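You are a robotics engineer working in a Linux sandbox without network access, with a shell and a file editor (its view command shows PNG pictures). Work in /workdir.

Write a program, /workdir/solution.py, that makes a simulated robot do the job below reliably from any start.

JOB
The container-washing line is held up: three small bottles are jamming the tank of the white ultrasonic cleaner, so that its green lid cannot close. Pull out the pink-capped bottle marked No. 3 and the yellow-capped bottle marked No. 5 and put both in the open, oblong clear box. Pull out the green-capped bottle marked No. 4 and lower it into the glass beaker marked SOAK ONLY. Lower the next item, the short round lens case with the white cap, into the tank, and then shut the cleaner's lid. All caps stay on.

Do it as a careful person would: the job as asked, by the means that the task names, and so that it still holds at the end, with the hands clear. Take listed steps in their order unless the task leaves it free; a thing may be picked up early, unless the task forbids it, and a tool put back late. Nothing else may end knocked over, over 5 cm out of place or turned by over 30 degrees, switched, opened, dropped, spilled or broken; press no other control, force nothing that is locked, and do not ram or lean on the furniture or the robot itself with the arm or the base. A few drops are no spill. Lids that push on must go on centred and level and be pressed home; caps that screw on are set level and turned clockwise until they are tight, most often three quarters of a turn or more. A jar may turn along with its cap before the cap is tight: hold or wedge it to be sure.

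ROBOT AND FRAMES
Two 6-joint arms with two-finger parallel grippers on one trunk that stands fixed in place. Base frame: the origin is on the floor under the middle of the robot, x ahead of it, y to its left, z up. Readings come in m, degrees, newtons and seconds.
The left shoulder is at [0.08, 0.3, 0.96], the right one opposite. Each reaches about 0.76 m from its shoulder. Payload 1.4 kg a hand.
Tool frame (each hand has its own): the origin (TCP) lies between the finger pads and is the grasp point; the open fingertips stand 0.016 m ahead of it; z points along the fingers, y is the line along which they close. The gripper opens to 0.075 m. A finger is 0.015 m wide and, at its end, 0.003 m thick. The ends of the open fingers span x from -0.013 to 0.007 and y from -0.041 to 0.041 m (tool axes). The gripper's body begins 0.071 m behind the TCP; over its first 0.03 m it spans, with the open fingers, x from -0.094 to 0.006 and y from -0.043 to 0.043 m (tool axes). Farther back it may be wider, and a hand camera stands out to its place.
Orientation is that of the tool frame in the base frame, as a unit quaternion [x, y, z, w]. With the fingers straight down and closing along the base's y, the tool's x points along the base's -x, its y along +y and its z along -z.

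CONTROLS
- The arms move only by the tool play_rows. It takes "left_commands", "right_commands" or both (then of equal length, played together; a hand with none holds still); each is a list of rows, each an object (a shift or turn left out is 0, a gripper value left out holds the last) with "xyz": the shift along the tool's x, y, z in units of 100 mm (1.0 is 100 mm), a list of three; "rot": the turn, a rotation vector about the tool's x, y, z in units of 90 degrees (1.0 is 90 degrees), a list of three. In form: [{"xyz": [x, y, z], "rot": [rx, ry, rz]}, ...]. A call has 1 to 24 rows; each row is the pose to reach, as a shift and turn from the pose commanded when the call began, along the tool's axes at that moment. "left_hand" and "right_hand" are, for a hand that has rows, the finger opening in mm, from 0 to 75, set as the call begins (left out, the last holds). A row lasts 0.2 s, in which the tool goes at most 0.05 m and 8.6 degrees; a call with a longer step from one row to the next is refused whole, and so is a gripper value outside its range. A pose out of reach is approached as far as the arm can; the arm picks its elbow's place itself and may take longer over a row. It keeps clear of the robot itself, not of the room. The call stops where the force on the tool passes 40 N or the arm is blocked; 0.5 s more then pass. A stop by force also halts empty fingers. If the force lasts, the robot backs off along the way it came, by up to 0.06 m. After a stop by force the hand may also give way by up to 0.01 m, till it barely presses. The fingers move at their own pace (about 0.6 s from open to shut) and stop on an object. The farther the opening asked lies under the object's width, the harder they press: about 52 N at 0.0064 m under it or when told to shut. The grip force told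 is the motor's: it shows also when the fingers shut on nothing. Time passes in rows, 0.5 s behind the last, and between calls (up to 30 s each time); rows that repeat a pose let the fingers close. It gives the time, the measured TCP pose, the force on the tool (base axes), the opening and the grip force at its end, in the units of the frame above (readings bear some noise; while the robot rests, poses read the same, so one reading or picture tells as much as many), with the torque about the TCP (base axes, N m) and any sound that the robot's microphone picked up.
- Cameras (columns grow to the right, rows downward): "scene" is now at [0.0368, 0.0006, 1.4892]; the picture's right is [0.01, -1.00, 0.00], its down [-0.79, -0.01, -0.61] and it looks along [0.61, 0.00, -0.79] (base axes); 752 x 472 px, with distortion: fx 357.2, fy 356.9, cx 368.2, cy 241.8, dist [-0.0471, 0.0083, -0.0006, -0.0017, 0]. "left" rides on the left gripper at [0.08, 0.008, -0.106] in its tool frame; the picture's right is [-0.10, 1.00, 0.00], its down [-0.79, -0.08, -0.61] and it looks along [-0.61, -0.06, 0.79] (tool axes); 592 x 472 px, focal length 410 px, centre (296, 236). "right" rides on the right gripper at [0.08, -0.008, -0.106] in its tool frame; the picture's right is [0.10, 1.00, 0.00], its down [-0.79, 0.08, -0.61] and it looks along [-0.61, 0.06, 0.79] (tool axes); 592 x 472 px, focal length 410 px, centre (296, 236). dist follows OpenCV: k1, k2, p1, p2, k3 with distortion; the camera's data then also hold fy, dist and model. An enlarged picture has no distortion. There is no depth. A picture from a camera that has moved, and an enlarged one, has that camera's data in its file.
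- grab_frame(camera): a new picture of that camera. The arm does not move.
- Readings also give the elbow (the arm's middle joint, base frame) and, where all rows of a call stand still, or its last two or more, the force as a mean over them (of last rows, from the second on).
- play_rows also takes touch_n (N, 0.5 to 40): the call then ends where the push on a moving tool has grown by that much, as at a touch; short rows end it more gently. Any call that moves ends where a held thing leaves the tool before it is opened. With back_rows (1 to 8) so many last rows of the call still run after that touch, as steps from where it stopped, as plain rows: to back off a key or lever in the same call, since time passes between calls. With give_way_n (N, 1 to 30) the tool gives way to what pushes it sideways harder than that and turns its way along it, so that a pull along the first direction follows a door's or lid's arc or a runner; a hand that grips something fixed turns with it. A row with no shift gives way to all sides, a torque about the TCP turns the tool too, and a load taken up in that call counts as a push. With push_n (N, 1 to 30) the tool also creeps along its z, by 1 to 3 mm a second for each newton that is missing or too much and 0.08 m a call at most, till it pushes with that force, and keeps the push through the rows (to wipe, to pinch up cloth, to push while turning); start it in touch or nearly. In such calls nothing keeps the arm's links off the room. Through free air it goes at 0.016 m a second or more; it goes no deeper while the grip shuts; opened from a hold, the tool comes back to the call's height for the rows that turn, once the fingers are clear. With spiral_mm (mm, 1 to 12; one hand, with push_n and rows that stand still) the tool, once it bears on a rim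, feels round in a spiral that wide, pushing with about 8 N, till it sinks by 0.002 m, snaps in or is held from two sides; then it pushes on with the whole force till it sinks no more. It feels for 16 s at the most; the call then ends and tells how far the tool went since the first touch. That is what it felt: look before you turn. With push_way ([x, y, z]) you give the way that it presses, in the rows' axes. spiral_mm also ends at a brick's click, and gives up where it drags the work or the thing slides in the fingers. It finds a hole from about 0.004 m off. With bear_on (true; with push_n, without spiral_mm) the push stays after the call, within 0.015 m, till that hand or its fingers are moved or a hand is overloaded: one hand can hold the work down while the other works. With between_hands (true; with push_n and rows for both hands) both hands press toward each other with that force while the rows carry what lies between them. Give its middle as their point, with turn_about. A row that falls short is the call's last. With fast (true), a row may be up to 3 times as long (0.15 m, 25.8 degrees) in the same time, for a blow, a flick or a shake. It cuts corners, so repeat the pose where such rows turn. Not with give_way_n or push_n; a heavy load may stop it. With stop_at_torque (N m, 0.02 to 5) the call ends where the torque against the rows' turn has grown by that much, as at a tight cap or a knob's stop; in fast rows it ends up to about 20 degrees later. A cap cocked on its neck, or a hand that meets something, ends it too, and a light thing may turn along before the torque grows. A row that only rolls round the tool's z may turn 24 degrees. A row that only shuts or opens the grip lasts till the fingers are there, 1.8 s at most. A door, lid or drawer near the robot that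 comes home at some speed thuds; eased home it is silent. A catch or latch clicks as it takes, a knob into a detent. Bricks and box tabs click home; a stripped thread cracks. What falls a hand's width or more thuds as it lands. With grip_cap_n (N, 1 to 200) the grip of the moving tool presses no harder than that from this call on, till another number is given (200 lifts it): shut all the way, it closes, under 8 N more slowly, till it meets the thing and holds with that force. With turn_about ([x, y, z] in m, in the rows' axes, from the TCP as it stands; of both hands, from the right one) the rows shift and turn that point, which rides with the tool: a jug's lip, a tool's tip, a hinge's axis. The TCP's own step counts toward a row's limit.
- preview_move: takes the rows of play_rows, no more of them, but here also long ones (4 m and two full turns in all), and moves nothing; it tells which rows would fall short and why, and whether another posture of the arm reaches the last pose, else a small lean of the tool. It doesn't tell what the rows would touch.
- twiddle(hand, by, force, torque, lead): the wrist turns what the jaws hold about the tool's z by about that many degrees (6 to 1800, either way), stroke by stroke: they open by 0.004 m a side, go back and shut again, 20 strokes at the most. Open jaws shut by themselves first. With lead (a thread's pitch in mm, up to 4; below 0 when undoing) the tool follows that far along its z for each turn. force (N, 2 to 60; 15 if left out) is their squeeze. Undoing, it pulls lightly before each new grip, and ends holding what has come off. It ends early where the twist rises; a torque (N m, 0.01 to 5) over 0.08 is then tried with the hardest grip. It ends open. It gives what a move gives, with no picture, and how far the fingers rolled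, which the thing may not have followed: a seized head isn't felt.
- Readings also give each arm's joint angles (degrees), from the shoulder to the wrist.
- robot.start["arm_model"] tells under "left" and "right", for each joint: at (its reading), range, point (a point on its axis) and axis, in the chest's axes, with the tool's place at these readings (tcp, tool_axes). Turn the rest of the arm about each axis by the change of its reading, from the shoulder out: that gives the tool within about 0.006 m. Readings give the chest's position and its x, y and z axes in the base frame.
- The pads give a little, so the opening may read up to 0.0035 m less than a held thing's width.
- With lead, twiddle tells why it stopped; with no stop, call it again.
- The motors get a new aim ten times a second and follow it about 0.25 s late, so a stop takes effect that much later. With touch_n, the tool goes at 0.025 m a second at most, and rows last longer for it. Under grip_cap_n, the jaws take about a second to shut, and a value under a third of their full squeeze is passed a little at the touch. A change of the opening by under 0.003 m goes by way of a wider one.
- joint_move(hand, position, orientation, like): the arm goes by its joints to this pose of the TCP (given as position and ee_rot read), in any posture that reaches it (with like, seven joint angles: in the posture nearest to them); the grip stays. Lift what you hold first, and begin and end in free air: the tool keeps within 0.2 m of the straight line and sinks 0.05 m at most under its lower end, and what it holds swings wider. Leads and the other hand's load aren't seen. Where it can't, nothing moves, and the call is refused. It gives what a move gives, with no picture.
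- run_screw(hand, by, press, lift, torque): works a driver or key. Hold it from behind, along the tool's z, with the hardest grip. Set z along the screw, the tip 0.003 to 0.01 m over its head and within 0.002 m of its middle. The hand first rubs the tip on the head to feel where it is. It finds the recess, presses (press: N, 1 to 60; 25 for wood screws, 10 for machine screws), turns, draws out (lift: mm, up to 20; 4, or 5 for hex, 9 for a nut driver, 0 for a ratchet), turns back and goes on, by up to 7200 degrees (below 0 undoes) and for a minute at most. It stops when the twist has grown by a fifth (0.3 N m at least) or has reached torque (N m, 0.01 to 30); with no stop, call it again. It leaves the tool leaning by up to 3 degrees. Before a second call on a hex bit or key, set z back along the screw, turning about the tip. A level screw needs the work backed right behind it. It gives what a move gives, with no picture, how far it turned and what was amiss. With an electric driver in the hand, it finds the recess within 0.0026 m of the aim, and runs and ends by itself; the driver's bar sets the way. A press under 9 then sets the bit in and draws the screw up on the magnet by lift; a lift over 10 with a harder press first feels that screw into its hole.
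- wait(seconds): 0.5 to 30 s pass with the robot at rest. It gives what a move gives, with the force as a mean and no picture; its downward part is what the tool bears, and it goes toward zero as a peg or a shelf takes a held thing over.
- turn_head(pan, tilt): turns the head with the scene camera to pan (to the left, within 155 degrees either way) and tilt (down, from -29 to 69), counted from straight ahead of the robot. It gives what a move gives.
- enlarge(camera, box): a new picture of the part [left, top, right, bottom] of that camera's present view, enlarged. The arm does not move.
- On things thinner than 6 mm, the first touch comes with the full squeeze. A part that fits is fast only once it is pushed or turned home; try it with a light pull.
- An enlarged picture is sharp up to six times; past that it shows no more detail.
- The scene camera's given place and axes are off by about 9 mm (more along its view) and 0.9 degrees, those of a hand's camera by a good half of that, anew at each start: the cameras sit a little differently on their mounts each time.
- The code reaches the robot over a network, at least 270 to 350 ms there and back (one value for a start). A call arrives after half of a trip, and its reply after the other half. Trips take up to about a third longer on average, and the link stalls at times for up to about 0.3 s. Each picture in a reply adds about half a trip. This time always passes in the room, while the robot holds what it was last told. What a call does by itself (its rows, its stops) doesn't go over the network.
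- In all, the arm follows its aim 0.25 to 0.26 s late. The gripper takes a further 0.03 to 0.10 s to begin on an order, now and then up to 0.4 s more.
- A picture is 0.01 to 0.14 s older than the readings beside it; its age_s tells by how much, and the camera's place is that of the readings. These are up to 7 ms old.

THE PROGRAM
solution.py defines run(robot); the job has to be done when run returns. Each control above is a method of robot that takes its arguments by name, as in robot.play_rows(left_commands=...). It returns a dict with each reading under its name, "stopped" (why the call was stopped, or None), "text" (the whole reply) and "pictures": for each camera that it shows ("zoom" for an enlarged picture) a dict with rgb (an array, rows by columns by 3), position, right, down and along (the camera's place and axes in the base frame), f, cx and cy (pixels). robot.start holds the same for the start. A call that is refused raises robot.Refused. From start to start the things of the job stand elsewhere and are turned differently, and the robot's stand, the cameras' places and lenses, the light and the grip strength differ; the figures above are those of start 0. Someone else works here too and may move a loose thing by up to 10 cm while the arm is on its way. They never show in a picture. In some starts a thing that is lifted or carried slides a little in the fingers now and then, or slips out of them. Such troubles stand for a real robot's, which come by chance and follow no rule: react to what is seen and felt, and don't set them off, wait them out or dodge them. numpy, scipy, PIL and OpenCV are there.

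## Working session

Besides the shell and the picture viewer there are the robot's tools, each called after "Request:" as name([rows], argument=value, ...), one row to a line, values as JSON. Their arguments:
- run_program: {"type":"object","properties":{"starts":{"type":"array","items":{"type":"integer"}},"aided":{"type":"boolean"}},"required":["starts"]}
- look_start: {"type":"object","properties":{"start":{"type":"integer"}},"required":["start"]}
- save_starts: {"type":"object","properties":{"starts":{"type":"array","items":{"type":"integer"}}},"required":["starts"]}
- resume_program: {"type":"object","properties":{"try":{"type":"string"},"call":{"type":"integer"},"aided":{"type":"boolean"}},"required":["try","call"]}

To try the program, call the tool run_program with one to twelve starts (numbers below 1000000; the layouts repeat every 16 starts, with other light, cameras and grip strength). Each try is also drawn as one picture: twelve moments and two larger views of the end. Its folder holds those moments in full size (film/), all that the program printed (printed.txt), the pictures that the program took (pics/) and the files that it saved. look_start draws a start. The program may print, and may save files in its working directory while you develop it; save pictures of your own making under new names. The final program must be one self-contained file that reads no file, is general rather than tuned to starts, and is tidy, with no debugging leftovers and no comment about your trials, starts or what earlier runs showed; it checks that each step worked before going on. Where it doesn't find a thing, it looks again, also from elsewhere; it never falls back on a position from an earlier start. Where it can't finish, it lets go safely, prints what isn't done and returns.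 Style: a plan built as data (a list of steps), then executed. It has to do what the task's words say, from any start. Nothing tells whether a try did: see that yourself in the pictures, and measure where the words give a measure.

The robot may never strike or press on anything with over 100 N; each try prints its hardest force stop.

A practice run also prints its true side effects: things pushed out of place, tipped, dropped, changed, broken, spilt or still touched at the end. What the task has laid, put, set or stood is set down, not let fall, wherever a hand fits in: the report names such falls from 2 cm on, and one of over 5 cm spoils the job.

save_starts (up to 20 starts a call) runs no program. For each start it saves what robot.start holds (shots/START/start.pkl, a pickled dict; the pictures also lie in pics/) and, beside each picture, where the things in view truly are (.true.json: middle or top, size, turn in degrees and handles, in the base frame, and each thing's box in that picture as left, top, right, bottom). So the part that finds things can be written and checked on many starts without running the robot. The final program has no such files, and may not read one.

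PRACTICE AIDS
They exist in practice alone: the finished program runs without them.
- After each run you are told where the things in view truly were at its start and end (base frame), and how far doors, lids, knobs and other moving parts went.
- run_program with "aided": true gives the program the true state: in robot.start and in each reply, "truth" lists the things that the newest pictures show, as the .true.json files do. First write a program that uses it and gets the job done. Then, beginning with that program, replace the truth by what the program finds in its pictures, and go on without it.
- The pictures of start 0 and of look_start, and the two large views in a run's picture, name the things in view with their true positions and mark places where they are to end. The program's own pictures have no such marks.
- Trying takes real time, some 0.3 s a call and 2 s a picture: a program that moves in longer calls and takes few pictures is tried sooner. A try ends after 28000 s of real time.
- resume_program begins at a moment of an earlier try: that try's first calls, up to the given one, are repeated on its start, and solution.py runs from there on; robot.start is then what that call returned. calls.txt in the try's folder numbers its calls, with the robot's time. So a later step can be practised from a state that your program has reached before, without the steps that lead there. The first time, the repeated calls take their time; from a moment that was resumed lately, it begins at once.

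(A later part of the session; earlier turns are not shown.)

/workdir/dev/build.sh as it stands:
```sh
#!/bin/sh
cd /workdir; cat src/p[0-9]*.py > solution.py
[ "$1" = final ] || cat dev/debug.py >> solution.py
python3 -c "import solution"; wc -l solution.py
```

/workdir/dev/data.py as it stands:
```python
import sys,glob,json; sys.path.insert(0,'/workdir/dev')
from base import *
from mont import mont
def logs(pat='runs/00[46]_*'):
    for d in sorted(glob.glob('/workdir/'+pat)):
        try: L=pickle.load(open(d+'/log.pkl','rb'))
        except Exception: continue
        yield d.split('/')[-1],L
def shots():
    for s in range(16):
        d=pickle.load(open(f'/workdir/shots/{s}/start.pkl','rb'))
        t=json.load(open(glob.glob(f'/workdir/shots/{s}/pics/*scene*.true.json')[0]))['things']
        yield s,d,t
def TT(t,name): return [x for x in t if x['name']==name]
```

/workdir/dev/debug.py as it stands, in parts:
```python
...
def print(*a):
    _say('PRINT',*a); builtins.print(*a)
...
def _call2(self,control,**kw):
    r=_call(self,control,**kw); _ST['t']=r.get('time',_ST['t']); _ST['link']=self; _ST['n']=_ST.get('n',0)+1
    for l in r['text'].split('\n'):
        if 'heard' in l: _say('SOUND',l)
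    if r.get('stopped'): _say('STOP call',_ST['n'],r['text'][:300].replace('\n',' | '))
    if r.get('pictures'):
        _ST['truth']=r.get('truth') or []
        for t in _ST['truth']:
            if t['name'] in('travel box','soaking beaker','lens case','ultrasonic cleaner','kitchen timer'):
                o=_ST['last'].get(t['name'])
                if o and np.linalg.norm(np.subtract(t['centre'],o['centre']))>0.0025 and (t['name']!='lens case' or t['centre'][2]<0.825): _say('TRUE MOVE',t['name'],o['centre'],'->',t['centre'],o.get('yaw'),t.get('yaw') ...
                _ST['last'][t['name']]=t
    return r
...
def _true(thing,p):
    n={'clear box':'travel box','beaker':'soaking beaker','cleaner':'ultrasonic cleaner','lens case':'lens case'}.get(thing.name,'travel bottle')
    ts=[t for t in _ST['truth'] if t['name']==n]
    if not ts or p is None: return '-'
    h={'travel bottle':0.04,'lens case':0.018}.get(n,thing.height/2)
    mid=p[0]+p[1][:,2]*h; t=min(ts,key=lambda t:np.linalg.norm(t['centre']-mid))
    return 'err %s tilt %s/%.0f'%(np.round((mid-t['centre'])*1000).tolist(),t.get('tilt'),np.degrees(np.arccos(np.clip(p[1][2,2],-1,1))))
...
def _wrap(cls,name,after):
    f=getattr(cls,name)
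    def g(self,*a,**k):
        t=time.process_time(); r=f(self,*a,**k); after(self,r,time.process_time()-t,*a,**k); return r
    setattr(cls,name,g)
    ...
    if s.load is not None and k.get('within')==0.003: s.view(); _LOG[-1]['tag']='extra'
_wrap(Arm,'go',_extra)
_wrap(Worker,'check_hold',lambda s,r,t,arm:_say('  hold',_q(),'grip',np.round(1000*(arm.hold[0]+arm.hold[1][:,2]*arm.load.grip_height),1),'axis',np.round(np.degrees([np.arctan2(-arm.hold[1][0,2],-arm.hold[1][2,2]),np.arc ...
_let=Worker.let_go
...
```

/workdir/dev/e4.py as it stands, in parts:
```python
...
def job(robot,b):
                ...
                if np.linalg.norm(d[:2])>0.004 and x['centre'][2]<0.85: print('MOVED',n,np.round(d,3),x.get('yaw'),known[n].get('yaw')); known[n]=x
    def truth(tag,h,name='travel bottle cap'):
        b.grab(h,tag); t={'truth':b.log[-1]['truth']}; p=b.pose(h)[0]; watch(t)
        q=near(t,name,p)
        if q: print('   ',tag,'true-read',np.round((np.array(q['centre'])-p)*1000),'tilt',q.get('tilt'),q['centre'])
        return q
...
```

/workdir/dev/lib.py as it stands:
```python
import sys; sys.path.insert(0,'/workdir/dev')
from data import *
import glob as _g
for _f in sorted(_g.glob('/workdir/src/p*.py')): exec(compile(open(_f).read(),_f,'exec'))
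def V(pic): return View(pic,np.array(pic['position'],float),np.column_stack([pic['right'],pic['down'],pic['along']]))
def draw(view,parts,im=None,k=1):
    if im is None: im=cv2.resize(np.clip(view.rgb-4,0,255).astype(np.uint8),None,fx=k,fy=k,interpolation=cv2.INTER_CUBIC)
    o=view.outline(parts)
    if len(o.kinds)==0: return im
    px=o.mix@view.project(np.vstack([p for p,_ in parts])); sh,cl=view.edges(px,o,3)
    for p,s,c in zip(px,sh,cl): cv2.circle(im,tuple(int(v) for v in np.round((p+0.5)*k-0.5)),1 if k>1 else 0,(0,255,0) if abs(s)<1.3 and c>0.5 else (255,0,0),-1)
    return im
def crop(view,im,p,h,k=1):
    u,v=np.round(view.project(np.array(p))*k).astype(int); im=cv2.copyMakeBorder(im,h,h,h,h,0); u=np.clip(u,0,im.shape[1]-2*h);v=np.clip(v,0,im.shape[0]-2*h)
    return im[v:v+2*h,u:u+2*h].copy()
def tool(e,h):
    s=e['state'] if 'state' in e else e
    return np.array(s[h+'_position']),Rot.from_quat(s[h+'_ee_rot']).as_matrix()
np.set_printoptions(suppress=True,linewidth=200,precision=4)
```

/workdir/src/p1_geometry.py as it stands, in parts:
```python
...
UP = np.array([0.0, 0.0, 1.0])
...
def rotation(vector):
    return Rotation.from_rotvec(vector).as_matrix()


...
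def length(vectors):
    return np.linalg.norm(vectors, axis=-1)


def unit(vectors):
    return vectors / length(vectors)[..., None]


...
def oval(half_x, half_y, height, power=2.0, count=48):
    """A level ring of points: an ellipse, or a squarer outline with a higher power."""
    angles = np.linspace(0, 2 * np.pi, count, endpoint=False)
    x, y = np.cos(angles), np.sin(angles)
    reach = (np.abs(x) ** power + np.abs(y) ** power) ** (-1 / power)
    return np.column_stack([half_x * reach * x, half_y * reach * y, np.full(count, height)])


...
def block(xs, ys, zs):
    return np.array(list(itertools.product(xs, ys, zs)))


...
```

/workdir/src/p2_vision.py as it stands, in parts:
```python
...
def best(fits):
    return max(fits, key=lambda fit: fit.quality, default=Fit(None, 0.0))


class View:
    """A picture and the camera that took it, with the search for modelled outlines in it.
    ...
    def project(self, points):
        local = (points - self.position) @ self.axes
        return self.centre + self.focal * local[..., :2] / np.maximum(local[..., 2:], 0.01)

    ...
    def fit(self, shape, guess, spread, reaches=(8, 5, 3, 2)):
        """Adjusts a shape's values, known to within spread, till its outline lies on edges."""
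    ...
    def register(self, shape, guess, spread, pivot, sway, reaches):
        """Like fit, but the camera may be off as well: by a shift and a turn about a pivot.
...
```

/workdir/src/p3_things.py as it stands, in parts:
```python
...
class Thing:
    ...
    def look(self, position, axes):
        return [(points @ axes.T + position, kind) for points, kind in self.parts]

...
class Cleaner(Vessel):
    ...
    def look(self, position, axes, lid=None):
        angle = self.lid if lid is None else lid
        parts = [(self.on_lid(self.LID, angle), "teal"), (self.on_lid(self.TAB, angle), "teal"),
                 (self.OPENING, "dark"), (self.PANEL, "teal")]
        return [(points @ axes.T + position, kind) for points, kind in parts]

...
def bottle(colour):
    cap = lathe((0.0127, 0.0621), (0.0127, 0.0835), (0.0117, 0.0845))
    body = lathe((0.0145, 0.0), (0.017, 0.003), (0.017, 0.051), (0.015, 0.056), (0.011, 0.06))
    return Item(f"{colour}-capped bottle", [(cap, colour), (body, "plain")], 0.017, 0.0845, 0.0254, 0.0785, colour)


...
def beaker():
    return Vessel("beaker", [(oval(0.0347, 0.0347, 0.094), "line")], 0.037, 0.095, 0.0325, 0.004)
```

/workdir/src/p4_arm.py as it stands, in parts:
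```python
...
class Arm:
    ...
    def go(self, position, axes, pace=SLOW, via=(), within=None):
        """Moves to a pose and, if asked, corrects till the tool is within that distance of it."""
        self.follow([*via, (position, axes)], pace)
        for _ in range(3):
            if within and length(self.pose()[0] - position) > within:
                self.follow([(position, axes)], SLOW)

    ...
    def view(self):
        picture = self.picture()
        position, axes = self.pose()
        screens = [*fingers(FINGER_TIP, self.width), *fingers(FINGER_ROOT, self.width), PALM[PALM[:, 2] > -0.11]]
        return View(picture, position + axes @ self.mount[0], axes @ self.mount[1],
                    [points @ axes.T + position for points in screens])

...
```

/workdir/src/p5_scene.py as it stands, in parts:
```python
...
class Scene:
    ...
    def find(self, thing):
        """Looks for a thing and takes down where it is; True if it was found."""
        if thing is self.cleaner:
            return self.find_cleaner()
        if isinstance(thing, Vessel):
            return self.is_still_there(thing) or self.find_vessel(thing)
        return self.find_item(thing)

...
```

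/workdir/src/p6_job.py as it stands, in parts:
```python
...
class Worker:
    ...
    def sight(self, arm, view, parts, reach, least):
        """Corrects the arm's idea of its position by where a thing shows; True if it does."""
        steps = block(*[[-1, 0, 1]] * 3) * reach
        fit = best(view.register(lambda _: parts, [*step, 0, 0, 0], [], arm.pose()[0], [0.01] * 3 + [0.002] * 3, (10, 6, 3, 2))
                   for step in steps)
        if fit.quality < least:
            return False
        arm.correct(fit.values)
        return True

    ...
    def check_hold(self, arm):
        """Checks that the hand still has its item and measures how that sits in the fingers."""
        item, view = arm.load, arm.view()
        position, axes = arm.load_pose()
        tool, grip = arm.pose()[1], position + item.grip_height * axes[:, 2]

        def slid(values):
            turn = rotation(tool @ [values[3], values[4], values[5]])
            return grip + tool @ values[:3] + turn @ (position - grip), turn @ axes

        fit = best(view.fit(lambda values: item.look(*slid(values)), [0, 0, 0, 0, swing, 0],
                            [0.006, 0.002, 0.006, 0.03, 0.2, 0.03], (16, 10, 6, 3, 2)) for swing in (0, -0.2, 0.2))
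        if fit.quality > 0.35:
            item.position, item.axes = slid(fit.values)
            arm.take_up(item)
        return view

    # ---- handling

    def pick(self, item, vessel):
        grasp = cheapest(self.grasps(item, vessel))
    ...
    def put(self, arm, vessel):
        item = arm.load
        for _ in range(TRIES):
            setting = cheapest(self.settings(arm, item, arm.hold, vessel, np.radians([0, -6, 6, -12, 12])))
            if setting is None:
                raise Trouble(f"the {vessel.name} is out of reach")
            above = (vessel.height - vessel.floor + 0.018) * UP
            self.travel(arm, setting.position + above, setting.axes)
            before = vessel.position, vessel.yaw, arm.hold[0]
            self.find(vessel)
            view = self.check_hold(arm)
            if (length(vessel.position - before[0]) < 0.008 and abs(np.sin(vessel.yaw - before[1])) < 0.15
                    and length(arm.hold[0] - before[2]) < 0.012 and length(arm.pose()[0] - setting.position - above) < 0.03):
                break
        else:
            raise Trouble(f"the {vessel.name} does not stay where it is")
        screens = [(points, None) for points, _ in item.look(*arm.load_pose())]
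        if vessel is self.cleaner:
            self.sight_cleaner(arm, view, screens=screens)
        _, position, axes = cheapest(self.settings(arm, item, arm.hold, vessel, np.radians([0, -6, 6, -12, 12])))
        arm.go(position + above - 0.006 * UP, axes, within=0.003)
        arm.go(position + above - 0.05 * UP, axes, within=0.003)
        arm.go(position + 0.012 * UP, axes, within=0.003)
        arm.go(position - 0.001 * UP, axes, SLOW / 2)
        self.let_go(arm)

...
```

```bash
cd /workdir; for d in runs/009_*; do echo "== $d"; grep -E "hold|release|TRUE|SOUND|STOP|PRINT|False" $d/trace.txt | sed -e 's/\.0,/,/g; s/\.0\]/]/g; s/travel bottle/b/g; s/  */ /g' | awk '/hold/{n++; if(n%2==1) next} {print}' | cut -c1-130; done
```

```text
== runs/009_start105
 65.1 hold v19 q0.64 grip [-0.5 -0.3 2.6] axis [66.5 -0.3] err [12, 8, -0] tilt 3/3
 85.7 release err [16, 5, -2] tilt 4/0 [('b', [0.803, 0.886])]
 132.1 hold v31 q0.74 grip [-0.4 -0.4 10. ] axis [62.9 -1. ] err [16, 4, -3] tilt 1/3
 143.3 release err [16, 0, -2] tilt 3/0 [('b', [0.803, 0.885])]
 184.9 hold v43 q0.89 grip [-0.8 -0.1 1.8] axis [51.5 0.4] err [11, -9, -2] tilt 3/1
 196.8 release err [11, -8, -2] tilt 3/1 [('b', [0.81, 0.891])]
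 208.8 TRUE MOVE soaking beaker [0.597, -0.254, 0.847] -> [0.596, -0.25, 0.847] -172.0 -175.0 0
 236.9 hold v55 q0.91 grip [ 2.5 0. -1.5] axis [50.6 -0.4] err [11, -1, 3] tilt 4/4
 259.1 release err [13, -6, 1] tilt 0/0 [('lens case', [0.862, 0.898])]
 326.4 PRINT The job is done.
== runs/009_start106
 61.0 hold v19 q0.80 grip [-4.4 -0.2 1.3] axis [58.1 0.2] err [-4, 10, -1] tilt 1/5
 75.6 release err [-3, 12, -2] tilt 4/0 [('b', [0.803, 0.886])]
 125.4 hold v31 q0.79 grip [ 1.2 -0.1 8.7] axis [62.4 -0.7] err [-3, 14, -2] tilt 1/4
 137.2 release err [-3, 14, -2] tilt 3/0 [('b', [0.803, 0.885])]
 180.9 hold v43 q0.81 grip [-1.4 0.5 12.5] axis [50.1 -0.1] err [-6, 7, -2] tilt 5/2
 193.9 release err [-7, 8, -3] tilt 4/0 [('b', [0.806, 0.889])]
 234.8 hold v55 q0.87 grip [0.1 0.1 1. ] axis [52.2 0.1] err [-13, 8, 1] tilt 3/1
 249.0 release err [-10, 7, -2] tilt 1/0 [('lens case', [0.862, 0.898])]
 299.3 SOUND heard: thud
 312.6 PRINT The job is done.
== runs/009_start107
 70.2 hold v17 q0.67 grip [-1.3 0.4 -1. ] axis [61.1 0.5] err [8, 15, -1] tilt 3/8
 88.7 release err [9, 10, -3] tilt 7/0 [('b', [0.804, 0.889])]
 137.3 hold v29 q0.77 grip [-0. -0.4 10.4] axis [63.7 -1.1] err [13, 8, -1] tilt 2/6
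 151.4 release err [12, 8, -2] tilt 7/0 [('b', [0.803, 0.887])]
 184.4 hold v41 q0.39 grip [-1.6 0.2 1.7] axis [48.4 0.3] err [5, 5, 0] tilt 1/2
 208.6 release err [8, 3, -1] tilt 2/0 [('b', [0.806, 0.887])]
 242.3 hold v53 q0.78 grip [ 1.2 -0.4 -2.1] axis [53.4 -1.3] err [1, 3, 1] tilt 0/1
 266.2 release err [2, 6, -1] tilt 0/0 [('lens case', [0.862, 0.898])]
 315.9 SOUND heard: thud
 332.0 PRINT The job is done.
== runs/009_start108
 62.1 hold v19 q0.70 grip [-4.3 -0.9 0.3] axis [67.3 -1.7] err [15, -9, -1] tilt 1/2
 74.3 release err [14, -9, -1] tilt 3/0 [('b', [0.803, 0.885])]
 124.1 hold v31 q0.74 grip [-0.3 -0.5 11.9] axis [64.4 -0.9] err [14, -10, -1] tilt 0/1
 135.9 release err [13, -10, -1] tilt 2/0 [('b', [0.804, 0.885])]
 183.0 hold v43 q0.80 grip [-1. 0.9 0.5] axis [49.5 1. ] err [9, -20, -1] tilt 1/3
 196.3 release err [8, -18, -2] tilt 3/1 [('b', [0.809, 0.891])]
 207.0 TRUE MOVE soaking beaker [0.516, -0.265, 0.848] -> [0.514, -0.263, 0.847] -61.0 -60.0 0
 235.9 hold v55 q0.87 grip [ 3. -0.1 10. ] axis [54.4 -0.1] err [6, -12, 1] tilt 5/1
 250.3 release err [9, -17, -2] tilt 4/0 [('lens case', [0.861, 0.9])]
 301.4 SOUND heard: thud
 314.8 PRINT The job is done.
== runs/009_start109
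 57.5 hold v17 q0.80 grip [1.7 0.1 6.3] axis [58.8 0.7] err [9, -6, -1] tilt 4/4
 69.2 release err [9, -7, -2] tilt 8/0 [('b', [0.803, 0.887])]
 121.9 hold v29 q0.67 grip [-11.1 -0.5 8.4] axis [65.1 -1. ] err [13, -2, 2] tilt 2/3
 136.0 release err [13, -3, 1] tilt 3/0 [('b', [0.804, 0.885])]
 181.2 hold v41 q0.70 grip [-9. -0.1 5.1] axis [46.9 0.8] err [6, -9, -2] tilt 2/2
 195.1 TRUE MOVE soaking beaker [0.464, -0.223, 0.847] -> [0.461, -0.221, 0.849] 39.0 39.0 2
 195.1 release err [5, -8, -2] tilt 5/2 [('b', [0.811, 0.894])]
 205.7 TRUE MOVE soaking beaker [0.461, -0.221, 0.849] -> [0.457, -0.219, 0.847] 39.0 39.0 0
 228.2 TRUE MOVE lens case [0.49, -0.14, 0.818] -> [0.492, -0.137, 0.819] -90.0 -90.0 0
 235.5 hold v53 q0.83 grip [ 0.9 -0.1 -1.8] axis [47.8 -3.2] err [-0, -7, 9] tilt 5/6
 253.6 release err [1, -6, -2] tilt 0/0 [('lens case', [0.863, 0.899])]
 310.4 SOUND heard: thud
 320.7 PRINT The job is done.
== runs/009_start110
 56.8 hold v19 q0.79 grip [ 1.6 -0.8 -1.4] axis [60.3 0.8] err [2, -7, -2] tilt 1/6
 72.1 release err [1, -10, -3] tilt 5/0 [('b', [0.803, 0.886])]
 126.3 hold v31 q0.86 grip [-4.2 -0.7 4.5] axis [58.3 -0.4] err [-1, -8, -2] tilt 0/3
 140.7 release err [-2, -9, -2] tilt 3/0 [('b', [0.803, 0.885])]
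 186.4 hold v43 q0.85 grip [-1.7 0.3 11. ] axis [48.1 0. ] err [-2, -12, -3] tilt 4/2
 204.2 release err [-3, -10, -3] tilt 3/1 [('b', [0.809, 0.891])]
 216.0 TRUE MOVE soaking beaker [0.62, -0.339, 0.848] -> [0.618, -0.336, 0.847] 103.0 102.0 0
 244.6 hold v55 q0.86 grip [0.4 0. 0.6] axis [54.3 0. ] err [-4, -5, 1] tilt 3/2
 263.2 release err [-2, -11, -3] tilt 2/0 [('lens case', [0.861, 0.899])]
 319.1 SOUND heard: thud
 329.9 PRINT The job is done.
== runs/009_start111
 63.2 hold v19 q0.91 grip [ 3.5 -0.2 10. ] axis [59. 2.] err [4, 11, 1] tilt 3/2
 78.4 release err [4, 10, 1] tilt 4/1 [('b', [0.803, 0.886])]
 134.9 hold v31 q0.67 grip [-5. 0.6 5.6] axis [63.5 -0.2] err [2, 17, -0] tilt 6/2
 164.1 release err [6, 17, 2] tilt 3/1 [('b', [0.803, 0.885])]
 210.7 hold v43 q0.89 grip [-2.2 0.6 -3.2] axis [55.1 1. ] err [3, 2, -1] tilt 3/0
 222.6 release err [3, 4, -1] tilt 1/1 [('b', [0.81, 0.89])]
 235.1 TRUE MOVE soaking beaker [0.497, -0.182, 0.848] -> [0.506, -0.179, 0.847] -104.0 -103.0 0
 258.8 TRUE MOVE lens case [0.49, -0.04, 0.818] -> [0.488, -0.042, 0.818] -90.0 -89.0 0
 266.1 hold v55 q0.92 grip [-0.9 -0.1 -0.3] axis [47.8 2.2] err [3, 13, -0] tilt 2/2
 289.1 release err [-1, 1, -2] tilt 0/0 [('lens case', [0.865, 0.902])]
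 348.8 SOUND heard: thud
 359.5 PRINT The job is done.
== runs/009_start112
 63.2 hold v19 q0.81 grip [-3. -0.4 0.1] axis [54.7 -1. ] err [-10, 21, -0] tilt 2/2
 78.2 release err [-10, 20, -1] tilt 2/0 [('b', [0.804, 0.884])]
 125.1 hold v31 q0.79 grip [ 0.5 -0.7 1.3] axis [55.9 0.8] err [-8, 20, -1] tilt 2/3
 147.7 release err [-7, 20, -1] tilt 3/0 [('b', [0.803, 0.885])]
 190.2 hold v43 q0.65 grip [-7.3 1.3 12.5] axis [46.7 -0. ] err [-9, 14, -4] tilt 1/5
 203.2 release err [-9, 15, -5] tilt 7/1 [('b', [0.81, 0.895])]
 214.9 TRUE MOVE soaking beaker [0.588, -0.207, 0.848] -> [0.585, -0.205, 0.847] 70.0 69.0 0
 237.3 TRUE MOVE lens case [0.44, -0.04, 0.818] -> [0.443, -0.039, 0.819] -90.0 -89.0 0
 245.7 hold v55 q0.92 grip [ 2.4 -0.5 -2. ] axis [38. -1.] err [-12, 16, 1] tilt 4/4
 260.2 release err [-15, 15, -0] tilt 0/0 [('lens case', [0.864, 0.9])]
 309.1 SOUND heard: thud
 321.2 PRINT The job is done.
```

```bash
cd /workdir; cat > dev/rel.py <<'E'
import re,sys,glob,numpy as np
for d in sorted(glob.glob('runs/'+sys.argv[1])):
    last=None; out=[]
    for l in open(d+'/trace.txt'):
        m=re.search(r'err (\[[-0-9., ]*\]) tilt (\S+)/',l)
        if not m: continue
        e=np.array(eval(m.group(1)))
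        if re.search('find (clear box|beaker|cleaner)',l): last=e+([2,0,0] if 'cleaner' in l else [0,0,-1])
        if 'release' in l: out.append('%-14s t%s z%s'%(str((e-last).astype(int).tolist()).replace(' ',''),m.group(2),re.findall(r"\[(0\.\d+),",l)[-1][2:]))
    print(d[5:],' | '.join(out))
E
python3 dev/rel.py '009*'; for d in runs/009_start10[5-9]; do echo $d; grep -E "correct" $d/trace.txt | sed -e 's/  */ /g; s/\. / /g' | cut -c1-120 | awk '{print $1,$3,$5,substr($0,index($0,"off"))}' | tr '\n' ';' ; echo; done
```

```text
009_start105 [5,10,-2]      t4 z803 | [6,5,-2]       t3 z803 | [3,-5,-2]      t3 z81 | [3,-2,1]       t0 z862
009_start106 [13,3,-2]      t4 z803 | [13,5,-2]      t3 z803 | [3,0,-3]       t4 z806 | [4,-2,-2]      t1 z862
009_start107 [9,7,-3]       t7 z804 | [13,5,-2]      t7 z803 | [4,1,-1]       t2 z806 | [-1,3,-1]      t0 z862
009_start108 [1,7,-1]       t3 z803 | [0,7,-1]       t2 z804 | [6,-3,-2]      t3 z809 | [3,0,-2]       t4 z861
009_start109 [7,0,-2]       t8 z803 | [11,4,1]       t3 z804 | [2,-4,-2]      t5 z811 | [-1,-1,-2]     t0 z863
009_start110 [4,-3,-3]      t5 z803 | [1,-3,-2]      t3 z803 | [8,-5,-3]      t3 z809 | [3,-3,-3]      t2 z861
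009_start111 [4,5,1]        t4 z803 | [6,12,2]       t3 z803 | [-1,1,-1]      t1 z81 | [-2,-4,-2]     t0 z865
009_start112 [5,4,-1]       t2 z804 | [9,3,-1]       t3 z803 | [1,-4,-5]      t7 z81 | [-2,-2,0]      t0 z864
runs/009_start105
35.6 left q0.56 off [2 3 1.] [-0.2 -2.4 -1.1];40.9 left q0.94 off [2 3 6.] [-0.2 -2.4 -1.1];109.9 left q0.70 off [3 1 5.] [-0.4 -2.2 -0.9];114.8 left q0.94 off [2 2 7.] [-0.4 -2.2 -0.9];165.2 right q0.80 off [11 -8 -8.] [-0.4 2.4 0.9];170.3 right q0.91 off [ 12 -8 -10.] [-0.4 2.4 0.9];221.9 right q0.79 off [13 -8 -8.] [-0.4 2.4 0.9];224.3 right q0.77 off [12 -7 -8.] [-0.3 2.4 0.9];236.9 right q0.91,0.66 off [ 11 -9 -11.] [ 0.8 2.1 -0.5];285.7 right q0.74 off [ 17 -4 -11.] [ 0.6 1.9 -1.4];288.9 right q0.80 off [ 16 -2 -13.] [-0 2.1 -1.3];292.0 right q0.80 off [ 15 -2 -13.] [-0 2 -1.3];
runs/009_start106
35.9 left q0.60 off [-13 9 -4.] [-1.4 -0.1 0.1];41.4 left q0.88 off [-13 9 -1.] [-1.4 -0.1 0.1];101.1 left q0.61 off [-14 9 -2.] [-1.9 -0.6 0.6];106.3 left q0.93 off [-14 9 0.] [-1.9 -0.6 0.6];159.2 right q0.79 off [-12 5 -0.] [-0.7 0.4 -1.9];164.4 right q0.92 off [-12 6 -1.] [-0.7 0.4 -1.9];217.9 right q0.81 off [-14 4 1.] [-0.7 0.5 -1.9];220.7 right q0.75 off [-15 4 -0.] [-0.7 0.5 -1.9];234.8 right q0.87,0.60 off [-13 4 -4.] [-1.1 -0.3 -2.5];276.0 right q0.76 off [-13 5 -3.] [-1.1 -0.1 -2.6];279.1 right q0.83 off [-13 9 -2.] [-1.3 0.5 -2.7];282.3 right q0.83 off [-13 9 -2.] [-1.4 0.9 -2.7];
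runs/009_start107
34.4 left q0.62 off [-2 6 6.] [-1.4 -3 5.9];41.3 left q0.95 off [-4 6 8.] [-1.4 -3 5.9];114.7 left q0.54 off [-4 5 7.] [-1.1 -4.1 6.3];119.8 left q0.93 off [-4 5 11.] [-1.1 -4.1 6.3];173.8 right q0.80 off [ 1 -1 -4.] [-0.6 0.8 3.2];178.9 right q0.90 off [ 2 -0 -4.] [-0.6 0.8 3.2];232.5 right q0.71 off [ 3 -2 -4.] [-0.6 0.8 3.2];235.1 right q0.59 off [-0 0 -3.] [-0.6 0.8 3.2];249.2 right q0.86,0.69 off [ 1 3 -7.] [-0.8 0.1 1.9];292.6 right q0.75 off [ 3 3 -7.] [-0.8 0 2 ];295.8 right q0.81 off [ 2 6 -7.] [-1 0.3 2.1];298.9 right q0.79 off [ 2 6 -7.] [-1 0.4 2.2];
runs/009_start108
37.1 left q0.55 off [ 4 -9 -1.] [ 1.7 -2.2 -2.1];42.2 left q0.93 off [ 2 -7 3.] [ 1.7 -2.2 -2.1];100.8 left q0.69 off [ 3 -11 2.] [ 1.4 -1.7 -1.7];106.0 left q0.93 off [ 1 -10 3.] [ 1.4 -1.7 -1.7];160.6 right q0.77 off [ 1 -19 0.] [2 0.1 3.4];166.2 right q0.93 off [ 3 -19 -1.] [2 0.1 3.4];220.2 right q0.83 off [ 3 -13 2.] [2 0.1 3.4];222.8 right q0.74 off [ 1 -12 2.] [2 0.1 3.4];235.9 right q0.87,0.84 off [ 4 -17 -1.] [ 1.9 -0.2 3.3];278.0 right q0.75 off [ 4 -15 0.] [ 2 -0.1 2.2];281.4 right q0.83 off [ 3 -14 -0.] [1.8 0.1 2.3];284.4 right q0.86 off [ 3 -15 -1.] [1.7 0.3 2.2];
runs/009_start109
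33.5 left q0.55 off [ 6 -2 -15.] [ 0.1 1.2 -1.3];38.4 left q0.88 off [ 6 -3 -12.] [ 0.1 1.2 -1.3];95.0 left q0.58 off [ 6 -2 -15.] [-0.4 1.2 -1 ];100.0 left q0.91 off [ 6 -1 -12.] [-0.4 1.2 -1 ];159.0 right q0.74 off [ 3 -10 -8.] [ 0 2.7 -0.6];163.9 right q0.91 off [ 5 -11 -10.] [ 0.1 2.7 -0.6];217.4 right q0.52 off [ 3 -17 -2.] [ 0.1 2.7 -0.6];220.1 right q0.51 off [ 0 -12 -3.] [ 0.1 2.7 -0.6];235.5 right q0.83,0.60 off [ 1 -11 -12.] [ 1.2 2 -2.9];281.1 right q0.76 off [ 10 -9 -15.] [ 1.4 1.9 -3.8];284.0 right q0.80 off [ 9 -6 -15.] [ 1.1 2.2 -3.7];287.2 right q0.73 off [ 9 -6 -16.] [ 0.9 2.2 -3.7];
```

```bash
cd /workdir; cat >> dev/lib.py <<'E'
def views(pat):
    for d in sorted(_g.glob('/workdir/runs/'+pat)):
        try: L=pickle.load(open(d+'/views.pkl','rb'))
        except Exception: continue
        yield d.split('/')[-1],L
def VV(e):
    pic=dict(e['pic']); pic['rgb']=cv2.imdecode(pic['rgb'],cv2.IMREAD_UNCHANGED)
    return View(pic,e['position'],e['axes'],e['screens'])
def pose_of(e,side):
    a=e['model']['arms'][side]; p,R=tool(e,side); return p+a['offset'],R@a['twist']
def holder(e):
    for s,a in (e['model'] or {'arms':{}})['arms'].items():
        if a['load']: return s,a
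    return None,None
E
cat > /tmp/a.py <<'E'
import sys; sys.path.insert(0,'dev')
from lib import *
keys=set()
for d,L in views('009*'):
    out=[]; first={}
    for i,e in enumerate(L):
        keys.add((e['pic'].get('f')<450 and 'w',tuple(sorted(e['pic'].keys()))))
        s,a=holder(e)
        if not s or 'check_hold' not in e['tag'] or 'bottle' not in a['load']: continue
        if a['load'] not in first: first[a['load']]=a['hold']; continue
        hold=first[a['load']]; it=bottle(a['load'].split('-')[0]); v=VV(e)
        tp,T=pose_of(e,s); pos,ax=tp+T@hold[0],T@hold[1]; grip=pos+it.grip_height*ax[:,2]
        def shape(x):
            turn=rotation(T@x[3:6]); P,A=grip+T@x[:3]+turn@(pos-grip),turn@ax
            (c,k),(b,k2)=it.parts
            return [((c*[1+x[7],1+x[7],1])@A.T+P,k),((b*[1+x[6],1+x[6],1])@A.T+P,k2)]
        f=v.fit(shape,np.zeros(8),[.006,.002,.006,.03,.2,.03,.05,1e-4],(16,10,6,3,2))
        g=v.fit(shape,np.zeros(8),[.006,.002,.006,.03,.2,.03,1e-4,1e-4],(16,10,6,3,2))
        h=v.fit(shape,np.zeros(8),[.006,.002,.006,.03,.001,.03,.05,1e-4],(16,10,6,3,2))
        print(d[-3:],i,'free: sw %.1f r %.3f q%.2f'%(np.degrees(f.values[4]),f.values[6],f.quality),np.round(f.values[:3]*1000,1),'| fixed r: sw %.1f q%.2f'%(np.degrees(g.values[4]),g.quality),np.round(g.values[:3]*1000,1),'| no swing r %.3f q%.2f'%(h.values[6],h.quality),np.round(h.values[:3]*1000,1))
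print(keys)
E
python3 /tmp/a.py
```

```text
105 19 free: sw -2.5 r -0.037 q0.66 [ 0.1  0.9 -0.3] | fixed r: sw -3.5 q0.62 [-2.6  0.7  2.5] | no swing r 0.047 q0.63 [-8.9  0.2  9.6]
105 31 free: sw -4.7 r -0.023 q0.73 [-1.2  0.1 -0.1] | fixed r: sw -2.9 q0.73 [-3.6 -0.1  3.3] | no swing r 0.001 q0.69 [-5.2 -0.2  5.6]
105 43 free: sw 2.2 r -0.006 q0.89 [-2.2  0.3  1.3] | fixed r: sw 1.6 q0.88 [-2.5  0.4  1.5] | no swing r 0.027 q0.85 [-3.7  0.5  3.4]
106 19 free: sw -5.2 r -0.013 q0.80 [-2.4 -2.3  0.5] | fixed r: sw -5.3 q0.80 [-3.  -2.4  1.3] | no swing r 0.009 q0.77 [-7.4 -2.8  6.6]
106 31 free: sw -7.1 r -0.018 q0.80 [-0.6 -0.9 -1. ] | fixed r: sw -3.6 q0.77 [-3.4 -1.   3.1] | no swing r 0.001 q0.74 [-5.4 -1.1  6.1]
106 43 free: sw 3.8 r -0.013 q0.82 [-2.6  1.4  4. ] | fixed r: sw 3.1 q0.82 [-3.3  1.5  5.1] | no swing r 0.030 q0.74 [-4.4  1.7  6.6]
107 17 free: sw -8.2 r 0.034 q0.60 [-2.   0.1  1.7] | fixed r: sw -3.5 q0.62 [-1.9 -1.6  2.7] | no swing r 0.065 q0.69 [-8.8 -1.4 10.8]
107 29 free: sw -8.2 r -0.020 q0.75 [-2.  -0.4 -0. ] | fixed r: sw -6.2 q0.74 [-4.2 -0.7  3.2] | no swing r -0.034 q0.62 [-3.2 -0.4  3.4]
107 31 free: sw -8.2 r -0.019 q0.76 [-2.  -0.4  0. ] | fixed r: sw -6.8 q0.79 [-3.6 -0.3  2.4] | no swing r -0.031 q0.68 [-3.6 -0.4  3.8]
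107 43 free: sw -1.9 r -0.000 q0.68 [-2.9 -1.3  3.4] | fixed r: sw -1.9 q0.67 [-2.9 -1.3  3.4] | no swing r -0.042 q0.71 [-1.3 -0.6  1.4]
108 19 free: sw -4.7 r 0.062 q0.68 [-6.9 -0.4  4.5] | fixed r: sw -2.7 q0.70 [-2.1  0.   0.1] | no swing r 0.069 q0.55 [-10.4  -1.    8.7]
108 31 free: sw -2.4 r -0.013 q0.77 [-3.5 -0.4  2.4] | fixed r: sw -1.6 q0.74 [-4.7 -0.5  4.1] | no swing r -0.007 q0.70 [-5.1 -0.6  4.8]
108 43 free: sw 0.7 r -0.053 q0.81 [-0.4  1.2  0.1] | fixed r: sw -4.5 q0.80 [-1.2  2.1 -0.1] | no swing r -0.048 q0.83 [-0.4  1.2 -0. ]
109 17 free: sw -1.3 r -0.046 q0.77 [-1.1 -0.1  2.2] | fixed r: sw 0.4 q0.75 [-3.2 -0.6  5.5] | no swing r -0.038 q0.79 [-2.2 -0.1  3.9]
109 29 free: sw -8.8 r 0.015 q0.71 [-4.6 -1.4  0.3] | fixed r: sw -10.2 q0.65 [-3.  -1.5 -1.8] | no swing r 0.031 q0.60 [-10.   -1.6   8.4]
109 41 free: sw 1.6 r -0.010 q0.68 [-3.   0.6  3.5] | fixed r: sw 1.5 q0.71 [-3.1  0.8  3.6] | no swing r -0.014 q0.58 [-1.8  0.5  2. ]
110 19 free: sw -2.1 r 0.006 q0.79 [-2.5  1.1  3.5] | fixed r: sw -2.6 q0.77 [-1.9  1.2  2.6] | no swing r 0.018 q0.74 [-4.3  1.1  6.1]
110 31 free: sw 0.2 r -0.019 q0.77 [-0.6 -1.3  1.1] | fixed r: sw 1.9 q0.85 [-2.6 -1.4  4.1] | no swing r -0.020 q0.77 [-0.4 -1.3  0.9]
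110 43 free: sw 1.6 r -0.013 q0.81 [-3.1  0.3  3.3] | fixed r: sw 0.9 q0.79 [-3.7  0.4  4.2] | no swing r 0.009 q0.81 [-4.2  0.3  5. ]
111 19 free: sw -2.0 r -0.014 q0.92 [-4.3  2.5  1.8] | fixed r: sw -3.6 q0.92 [-4.7  2.5  2. ] | no swing r -0.025 q0.88 [-4.   2.6  2. ]
111 31 free: sw -6.8 r 0.016 q0.70 [-1.5 -2.4 -3.2] | fixed r: sw -2.2 q0.67 [-3.6 -1.7  0.5] | no swing r 0.030 q0.75 [-5.5 -3.4  3.3]
111 43 free: sw -2.1 r -0.006 q0.88 [-0.7  0.8 -3. ] | fixed r: sw -2.5 q0.89 [-1.   0.8 -2.8] | no swing r -0.022 q0.81 [-0.3  0.8 -3. ]
112 19 free: sw 2.6 r -0.025 q0.76 [-1.  -0.8  0.7] | fixed r: sw 0.7 q0.81 [-1.3 -1.7  0.5] | no swing r -0.005 q0.77 [-1.5 -0.6  0.5]
112 31 free: sw -0.7 r -0.039 q0.78 [-2.8  2.2  1.3] | fixed r: sw -2.9 q0.78 [-3.2  1.7  1.3] | no swing r -0.042 q0.78 [-2.7  2.3  1.4]
112 43 free: sw 5.2 r 0.016 q0.64 [-4.8  0.6  6.8] | fixed r: sw 5.0 q0.67 [-4.7  0.4  6.4] | no swing r 0.007 q0.62 [-3.5 -0.3  3.2]
{('w', ('age_s', 'along', 'cx', 'cy', 'dist', 'down', 'f', 'fy', 'model', 'position', 'rgb', 'right')), ('w', ('age_s', 'along', 'cx', 'cy', 'down', 'f', 'position', 'rgb', 'right')), (False, ('age_s', 'along', 'cx', 'cy', 'down', 'f', 'position', 'rgb', 'right'))}
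```

```bash
cd /workdir; cat > /tmp/a.py <<'E'
import sys; sys.path.insert(0,'dev')
from lib import *
N={'box':'travel box','beaker':'soaking beaker'}
for d,L in views('009*'):
    first={}; done=set()
    for i,e in enumerate(L):
        s,a=holder(e)
        if not s or 'bottle' not in a['load']: continue
        if a['load'] not in first: first[a['load']]=a['hold']; continue
        if 'is_still' not in e['tag'] or a['load'] in done: continue
        done.add(a['load'])
        hold=first[a['load']]; tp,T=pose_of(e,s); pos,ax=tp+T@hold[0],T@hold[1]
        ves='beaker' if 'green' in a['load'] else 'box'
        tr=e['truth']+L[i+1]['truth']
        tv=[t for x in L for t in TT(x['truth'],N[ves])][0]['centre']; se=np.append((e['model']['things'][ves][0]-tv)[:2],0)
        mid=pos+.04*ax[:,2]
        b=min(TT(tr,'travel bottle'),key=lambda t:length(t['centre']-mid)); 
        cs=TT(tr,'travel bottle cap'); c=min(cs,key=lambda t:length(t['centre']-mid)) if cs else None
        tl=np.round(np.degrees(unit(np.subtract(c['centre'],b['centre']))-ax[:,2])[:2]) if c and length(c['centre']-mid)<.06 else None
        print(d[-3:],s,ves,'est-true',np.round((mid-b['centre']-se)*1000),'tilt true-est',tl,b.get('tilt'))
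E
python3 /tmp/a.py
```

```text
105 left box est-true [-3. 10. -2.] tilt true-est [-2.  3.] 3
105 left box est-true [-1.  8. -5.] tilt true-est [-1.  2.] 1
105 right beaker est-true [ 2. -6. -3.] tilt true-est [1. 0.] 3
106 left box est-true [ 6.  5. -3.] tilt true-est [-2. -1.] 1
106 left box est-true [ 6.  5. -4.] tilt true-est [-2.  0.] 1
106 right beaker est-true [-0. -3. -1.] tilt true-est [-0. -1.] 5
107 left box est-true [ 4. 10. -2.] tilt true-est [-2.  3.] 3
107 left box est-true [ 5.  6. -4.] tilt true-est [-0.  2.] 2
107 right beaker est-true [-0. -1. -1.] tilt true-est [-1.  2.] 2
108 left box est-true [-1.  7. -3.] tilt true-est [-1.  0.] 1
108 left box est-true [-6.  7. -4.] tilt true-est [-1.  0.] 0
108 right beaker est-true [ 3. -6. -2.] tilt true-est [-0. -0.] 1
109 left box est-true [ 3.  2. -2.] tilt true-est [-1. -2.] 4
109 left box est-true [ 5.  7. -2.] tilt true-est [ 1. -1.] 2
109 right beaker est-true [-1. -6. -2.] tilt true-est [-2.  2.] 2
110 left box est-true [-0.  1. -2.] tilt true-est [-1.  2.] 1
110 left box est-true [-0.  1. -3.] tilt true-est [-2.  0.] 0
110 right beaker est-true [ 5. -7. -3.] tilt true-est [-0.  2.] 4
111 left box est-true [-1.  3. -2.] tilt true-est [ 1. -1.] 3
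111 left box est-true [-1. 11. -3.] tilt true-est [ 3. -4.] 6
111 right beaker est-true [-1. -1. -3.] tilt true-est [-1.  2.] 3
112 left box est-true [ 4.  6. -1.] tilt true-est [1. 1.] 2
112 left box est-true [ 2.  3. -3.] tilt true-est [-1.  1.] 2
112 right beaker est-true [-2. -6. -3.] tilt true-est [-1. -0.] 1
```

```bash
cd /workdir; cat > /tmp/a.py <<'E'
import sys; sys.path.insert(0,'dev')
from lib import *
ims=[]
for d,L in views('009*'):
    ex=[e for e in L if e['tag']=='extra' and 'green' in holder(e)[1]['load']]
    e=ex[1]; v=VV(e); b=beaker(); b.position,b.axes=e['model']['things']['beaker'][:2]
    im=np.clip((v.rgb-4)*1.2,0,255).astype(np.uint8)
    for p in v.project(oval(.0347,.0347,.094)+b.position): cv2.circle(im,tuple(int(x) for x in p),1,(255,0,0),-1)
    ims.append(im[:300,80:520])
cv2.imwrite('/tmp/m.png',np.vstack([np.hstack(ims[:4]),np.hstack(ims[4:])])[...,::-1])
E
python3 /tmp/a.py
```

```text
(no output)
```

View /tmp/m.png

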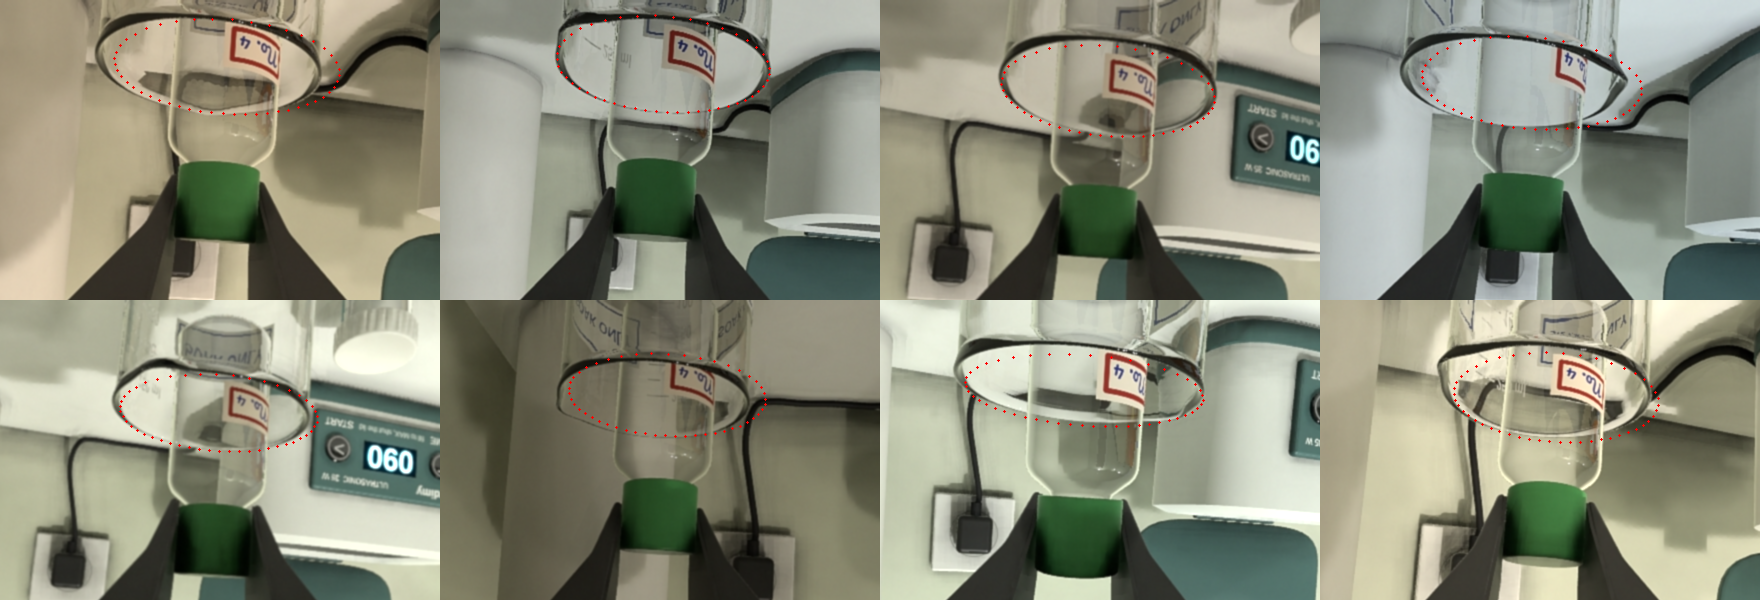

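```bash
cd /workdir; cat > /tmp/a.py <<'E'
import sys; sys.path.insert(0,'dev')
from lib import *
ims=[]
for d,L in views('009*'):
    ex=[e for e in L if e['tag']=='extra' and 'green' in holder(e)[1]['load']]
    e=ex[1]; v=VV(e); b=beaker(); b.position,b.axes=e['model']['things']['beaker'][:2]
    s,a=holder(e); tp,T=pose_of(e,s); hold=a['hold']; mid=tp+T@hold[0]+.04*(T@hold[1])[:,2]
    tv=[t for x in L for t in TT(x['truth'],'soaking beaker')][0]['centre']; se=np.append((b.position-tv)[:2],0)
    tb=TT(e['truth'],'travel bottle cap'); cap=tp+T@hold[0]+.073*(T@hold[1])[:,2]
    err=np.round(1000*(cap-min(tb,key=lambda t:length(t['centre']-cap))['centre']-se)) if tb else None
    out=[]
    for parts in (b.look(b.position,b.axes),[(oval(.0356,.0356,.0935)+b.position,'dark')]):
        fs=[v.register(lambda _:parts,[*st,0,0,0],[],tp,[.01]*3+[.002]*3,(10,6,3,2)) for st in block(*[[-1,0,1]]*3)*.005]
        f=best(fs); out+=['q%.2f'%f.quality,np.round(f.values[:3]*1000,1),sum(length(g.values[:3]-f.values[:3])<.002 for g in fs)]
        ims.append(draw(v,[(p-f.values[:3],k) for p,k in parts])[:170,80:520])
    print(d[-3:],err,*out)
cv2.imwrite('/tmp/m.png',np.vstack([np.hstack(ims[i:i+4]) for i in range(0,16,4)])[...,::-1])
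E
python3 /tmp/a.py
```

```text
105 [ 4. -6. -2.] q0.42 [-1.3  5.9  1. ] 8 q0.44 [-2.7  5.6  1.1] 3
106 [ 5. -0. -3.] q0.40 [-0.4  0.2  0.3] 13 q0.52 [-1.1  0.   0.1] 6
107 [ 4. -0. -3.] q0.48 [0.7 0.7 1.8] 14 q0.50 [0.3 0.6 1.2] 6
108 [ 4. -4. -2.] q0.43 [-4.7  7.6  2.3] 7 q0.42 [-5.2  7.3  1.9] 2
109 [ 4. -5. -3.] q0.38 [-4.3  1.6  2.9] 10 q0.45 [-4.4  1.9  2.4] 7
110 [10. -6. -3.] q0.43 [-3.4  5.1  0.3] 17 q0.48 [-3.4  6.2 -0.3] 4
111 [-2. -1. -1.] q0.34 [1.5 1.4 1.6] 5 q0.40 [-2.8  2.8  2.7] 1
112 [ 5. -3. -5.] q0.36 [2.1 4.1 0.9] 8 q0.46 [-5.9  5.1  4.7] 1
```

View /tmp/m.png

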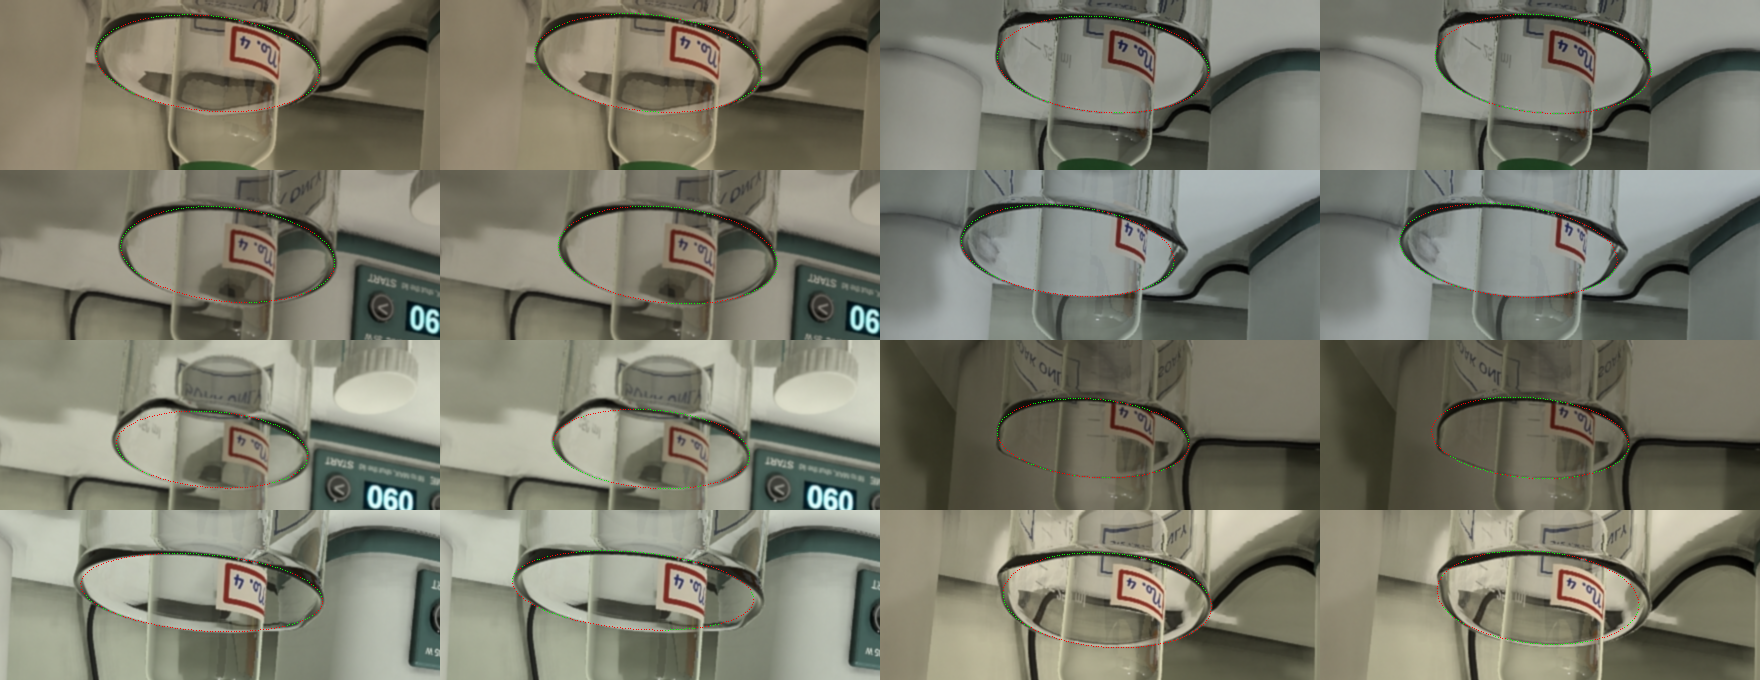

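```bash
cd /workdir; python3 - <<'E'
p='src/p6_job.py'; s=open(p).read()
a=s.index("        def slid(values):"); b=s.index("        if fit.quality > 0.35:")
s=s[:a]+'''        def slid(values):
            turn = rotation(tool @ [values[3], values[4], values[5]])
            down = -axes[:, 2]
            shift = values[0] * down + values[1] * tool[:, 1] + values[2] * np.cross(down, tool[:, 1])
            return grip + shift + turn @ (position - grip), turn @ axes

        def fitted(slide, swing, spread):
            return view.fit(lambda values: item.look(*slid(values)), [slide, 0, 0, 0, swing, 0], spread, (16, 10, 6, 3, 2))

        fit = best(fitted(slide, 0, [0.005, 0.002, 0.0005, 0.01, 0.003, 0.01]) for slide in (0, 0.008))
        swung = best(fitted(0, swing, [0.008, 0.002, 0.006, 0.03, 0.2, 0.03]) for swing in (-0.5, -0.25, 0, 0.25, 0.5))
        if swung.quality > fit.quality + 0.2 and swung.quality > 0.55:
            fit = swung
'''+s[b:]
s=s.replace('''        arm.go(position + above - 0.05 * UP, axes, within=0.003)
''','''        if vessel is self.things["beaker"]:
            arm.go(position + above - 0.05 * UP, axes, within=0.003)
            self.sight(arm, arm.view(), vessel.look(vessel.position, vessel.axes), 0.004, 0.28)
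''')
s=s.replace("[0.01] * 3 + [0.002] * 3","[reach] * 3 + [0.002] * 3")
open(p,'w').write(s)
p='dev/debug.py'; s=open(p).read()
s=s.replace("_wrap(Arm,'go',_extra)\n","")
open(p,'w').write(s)
E
dev/build.sh
```

```text
1273 solution.py
```

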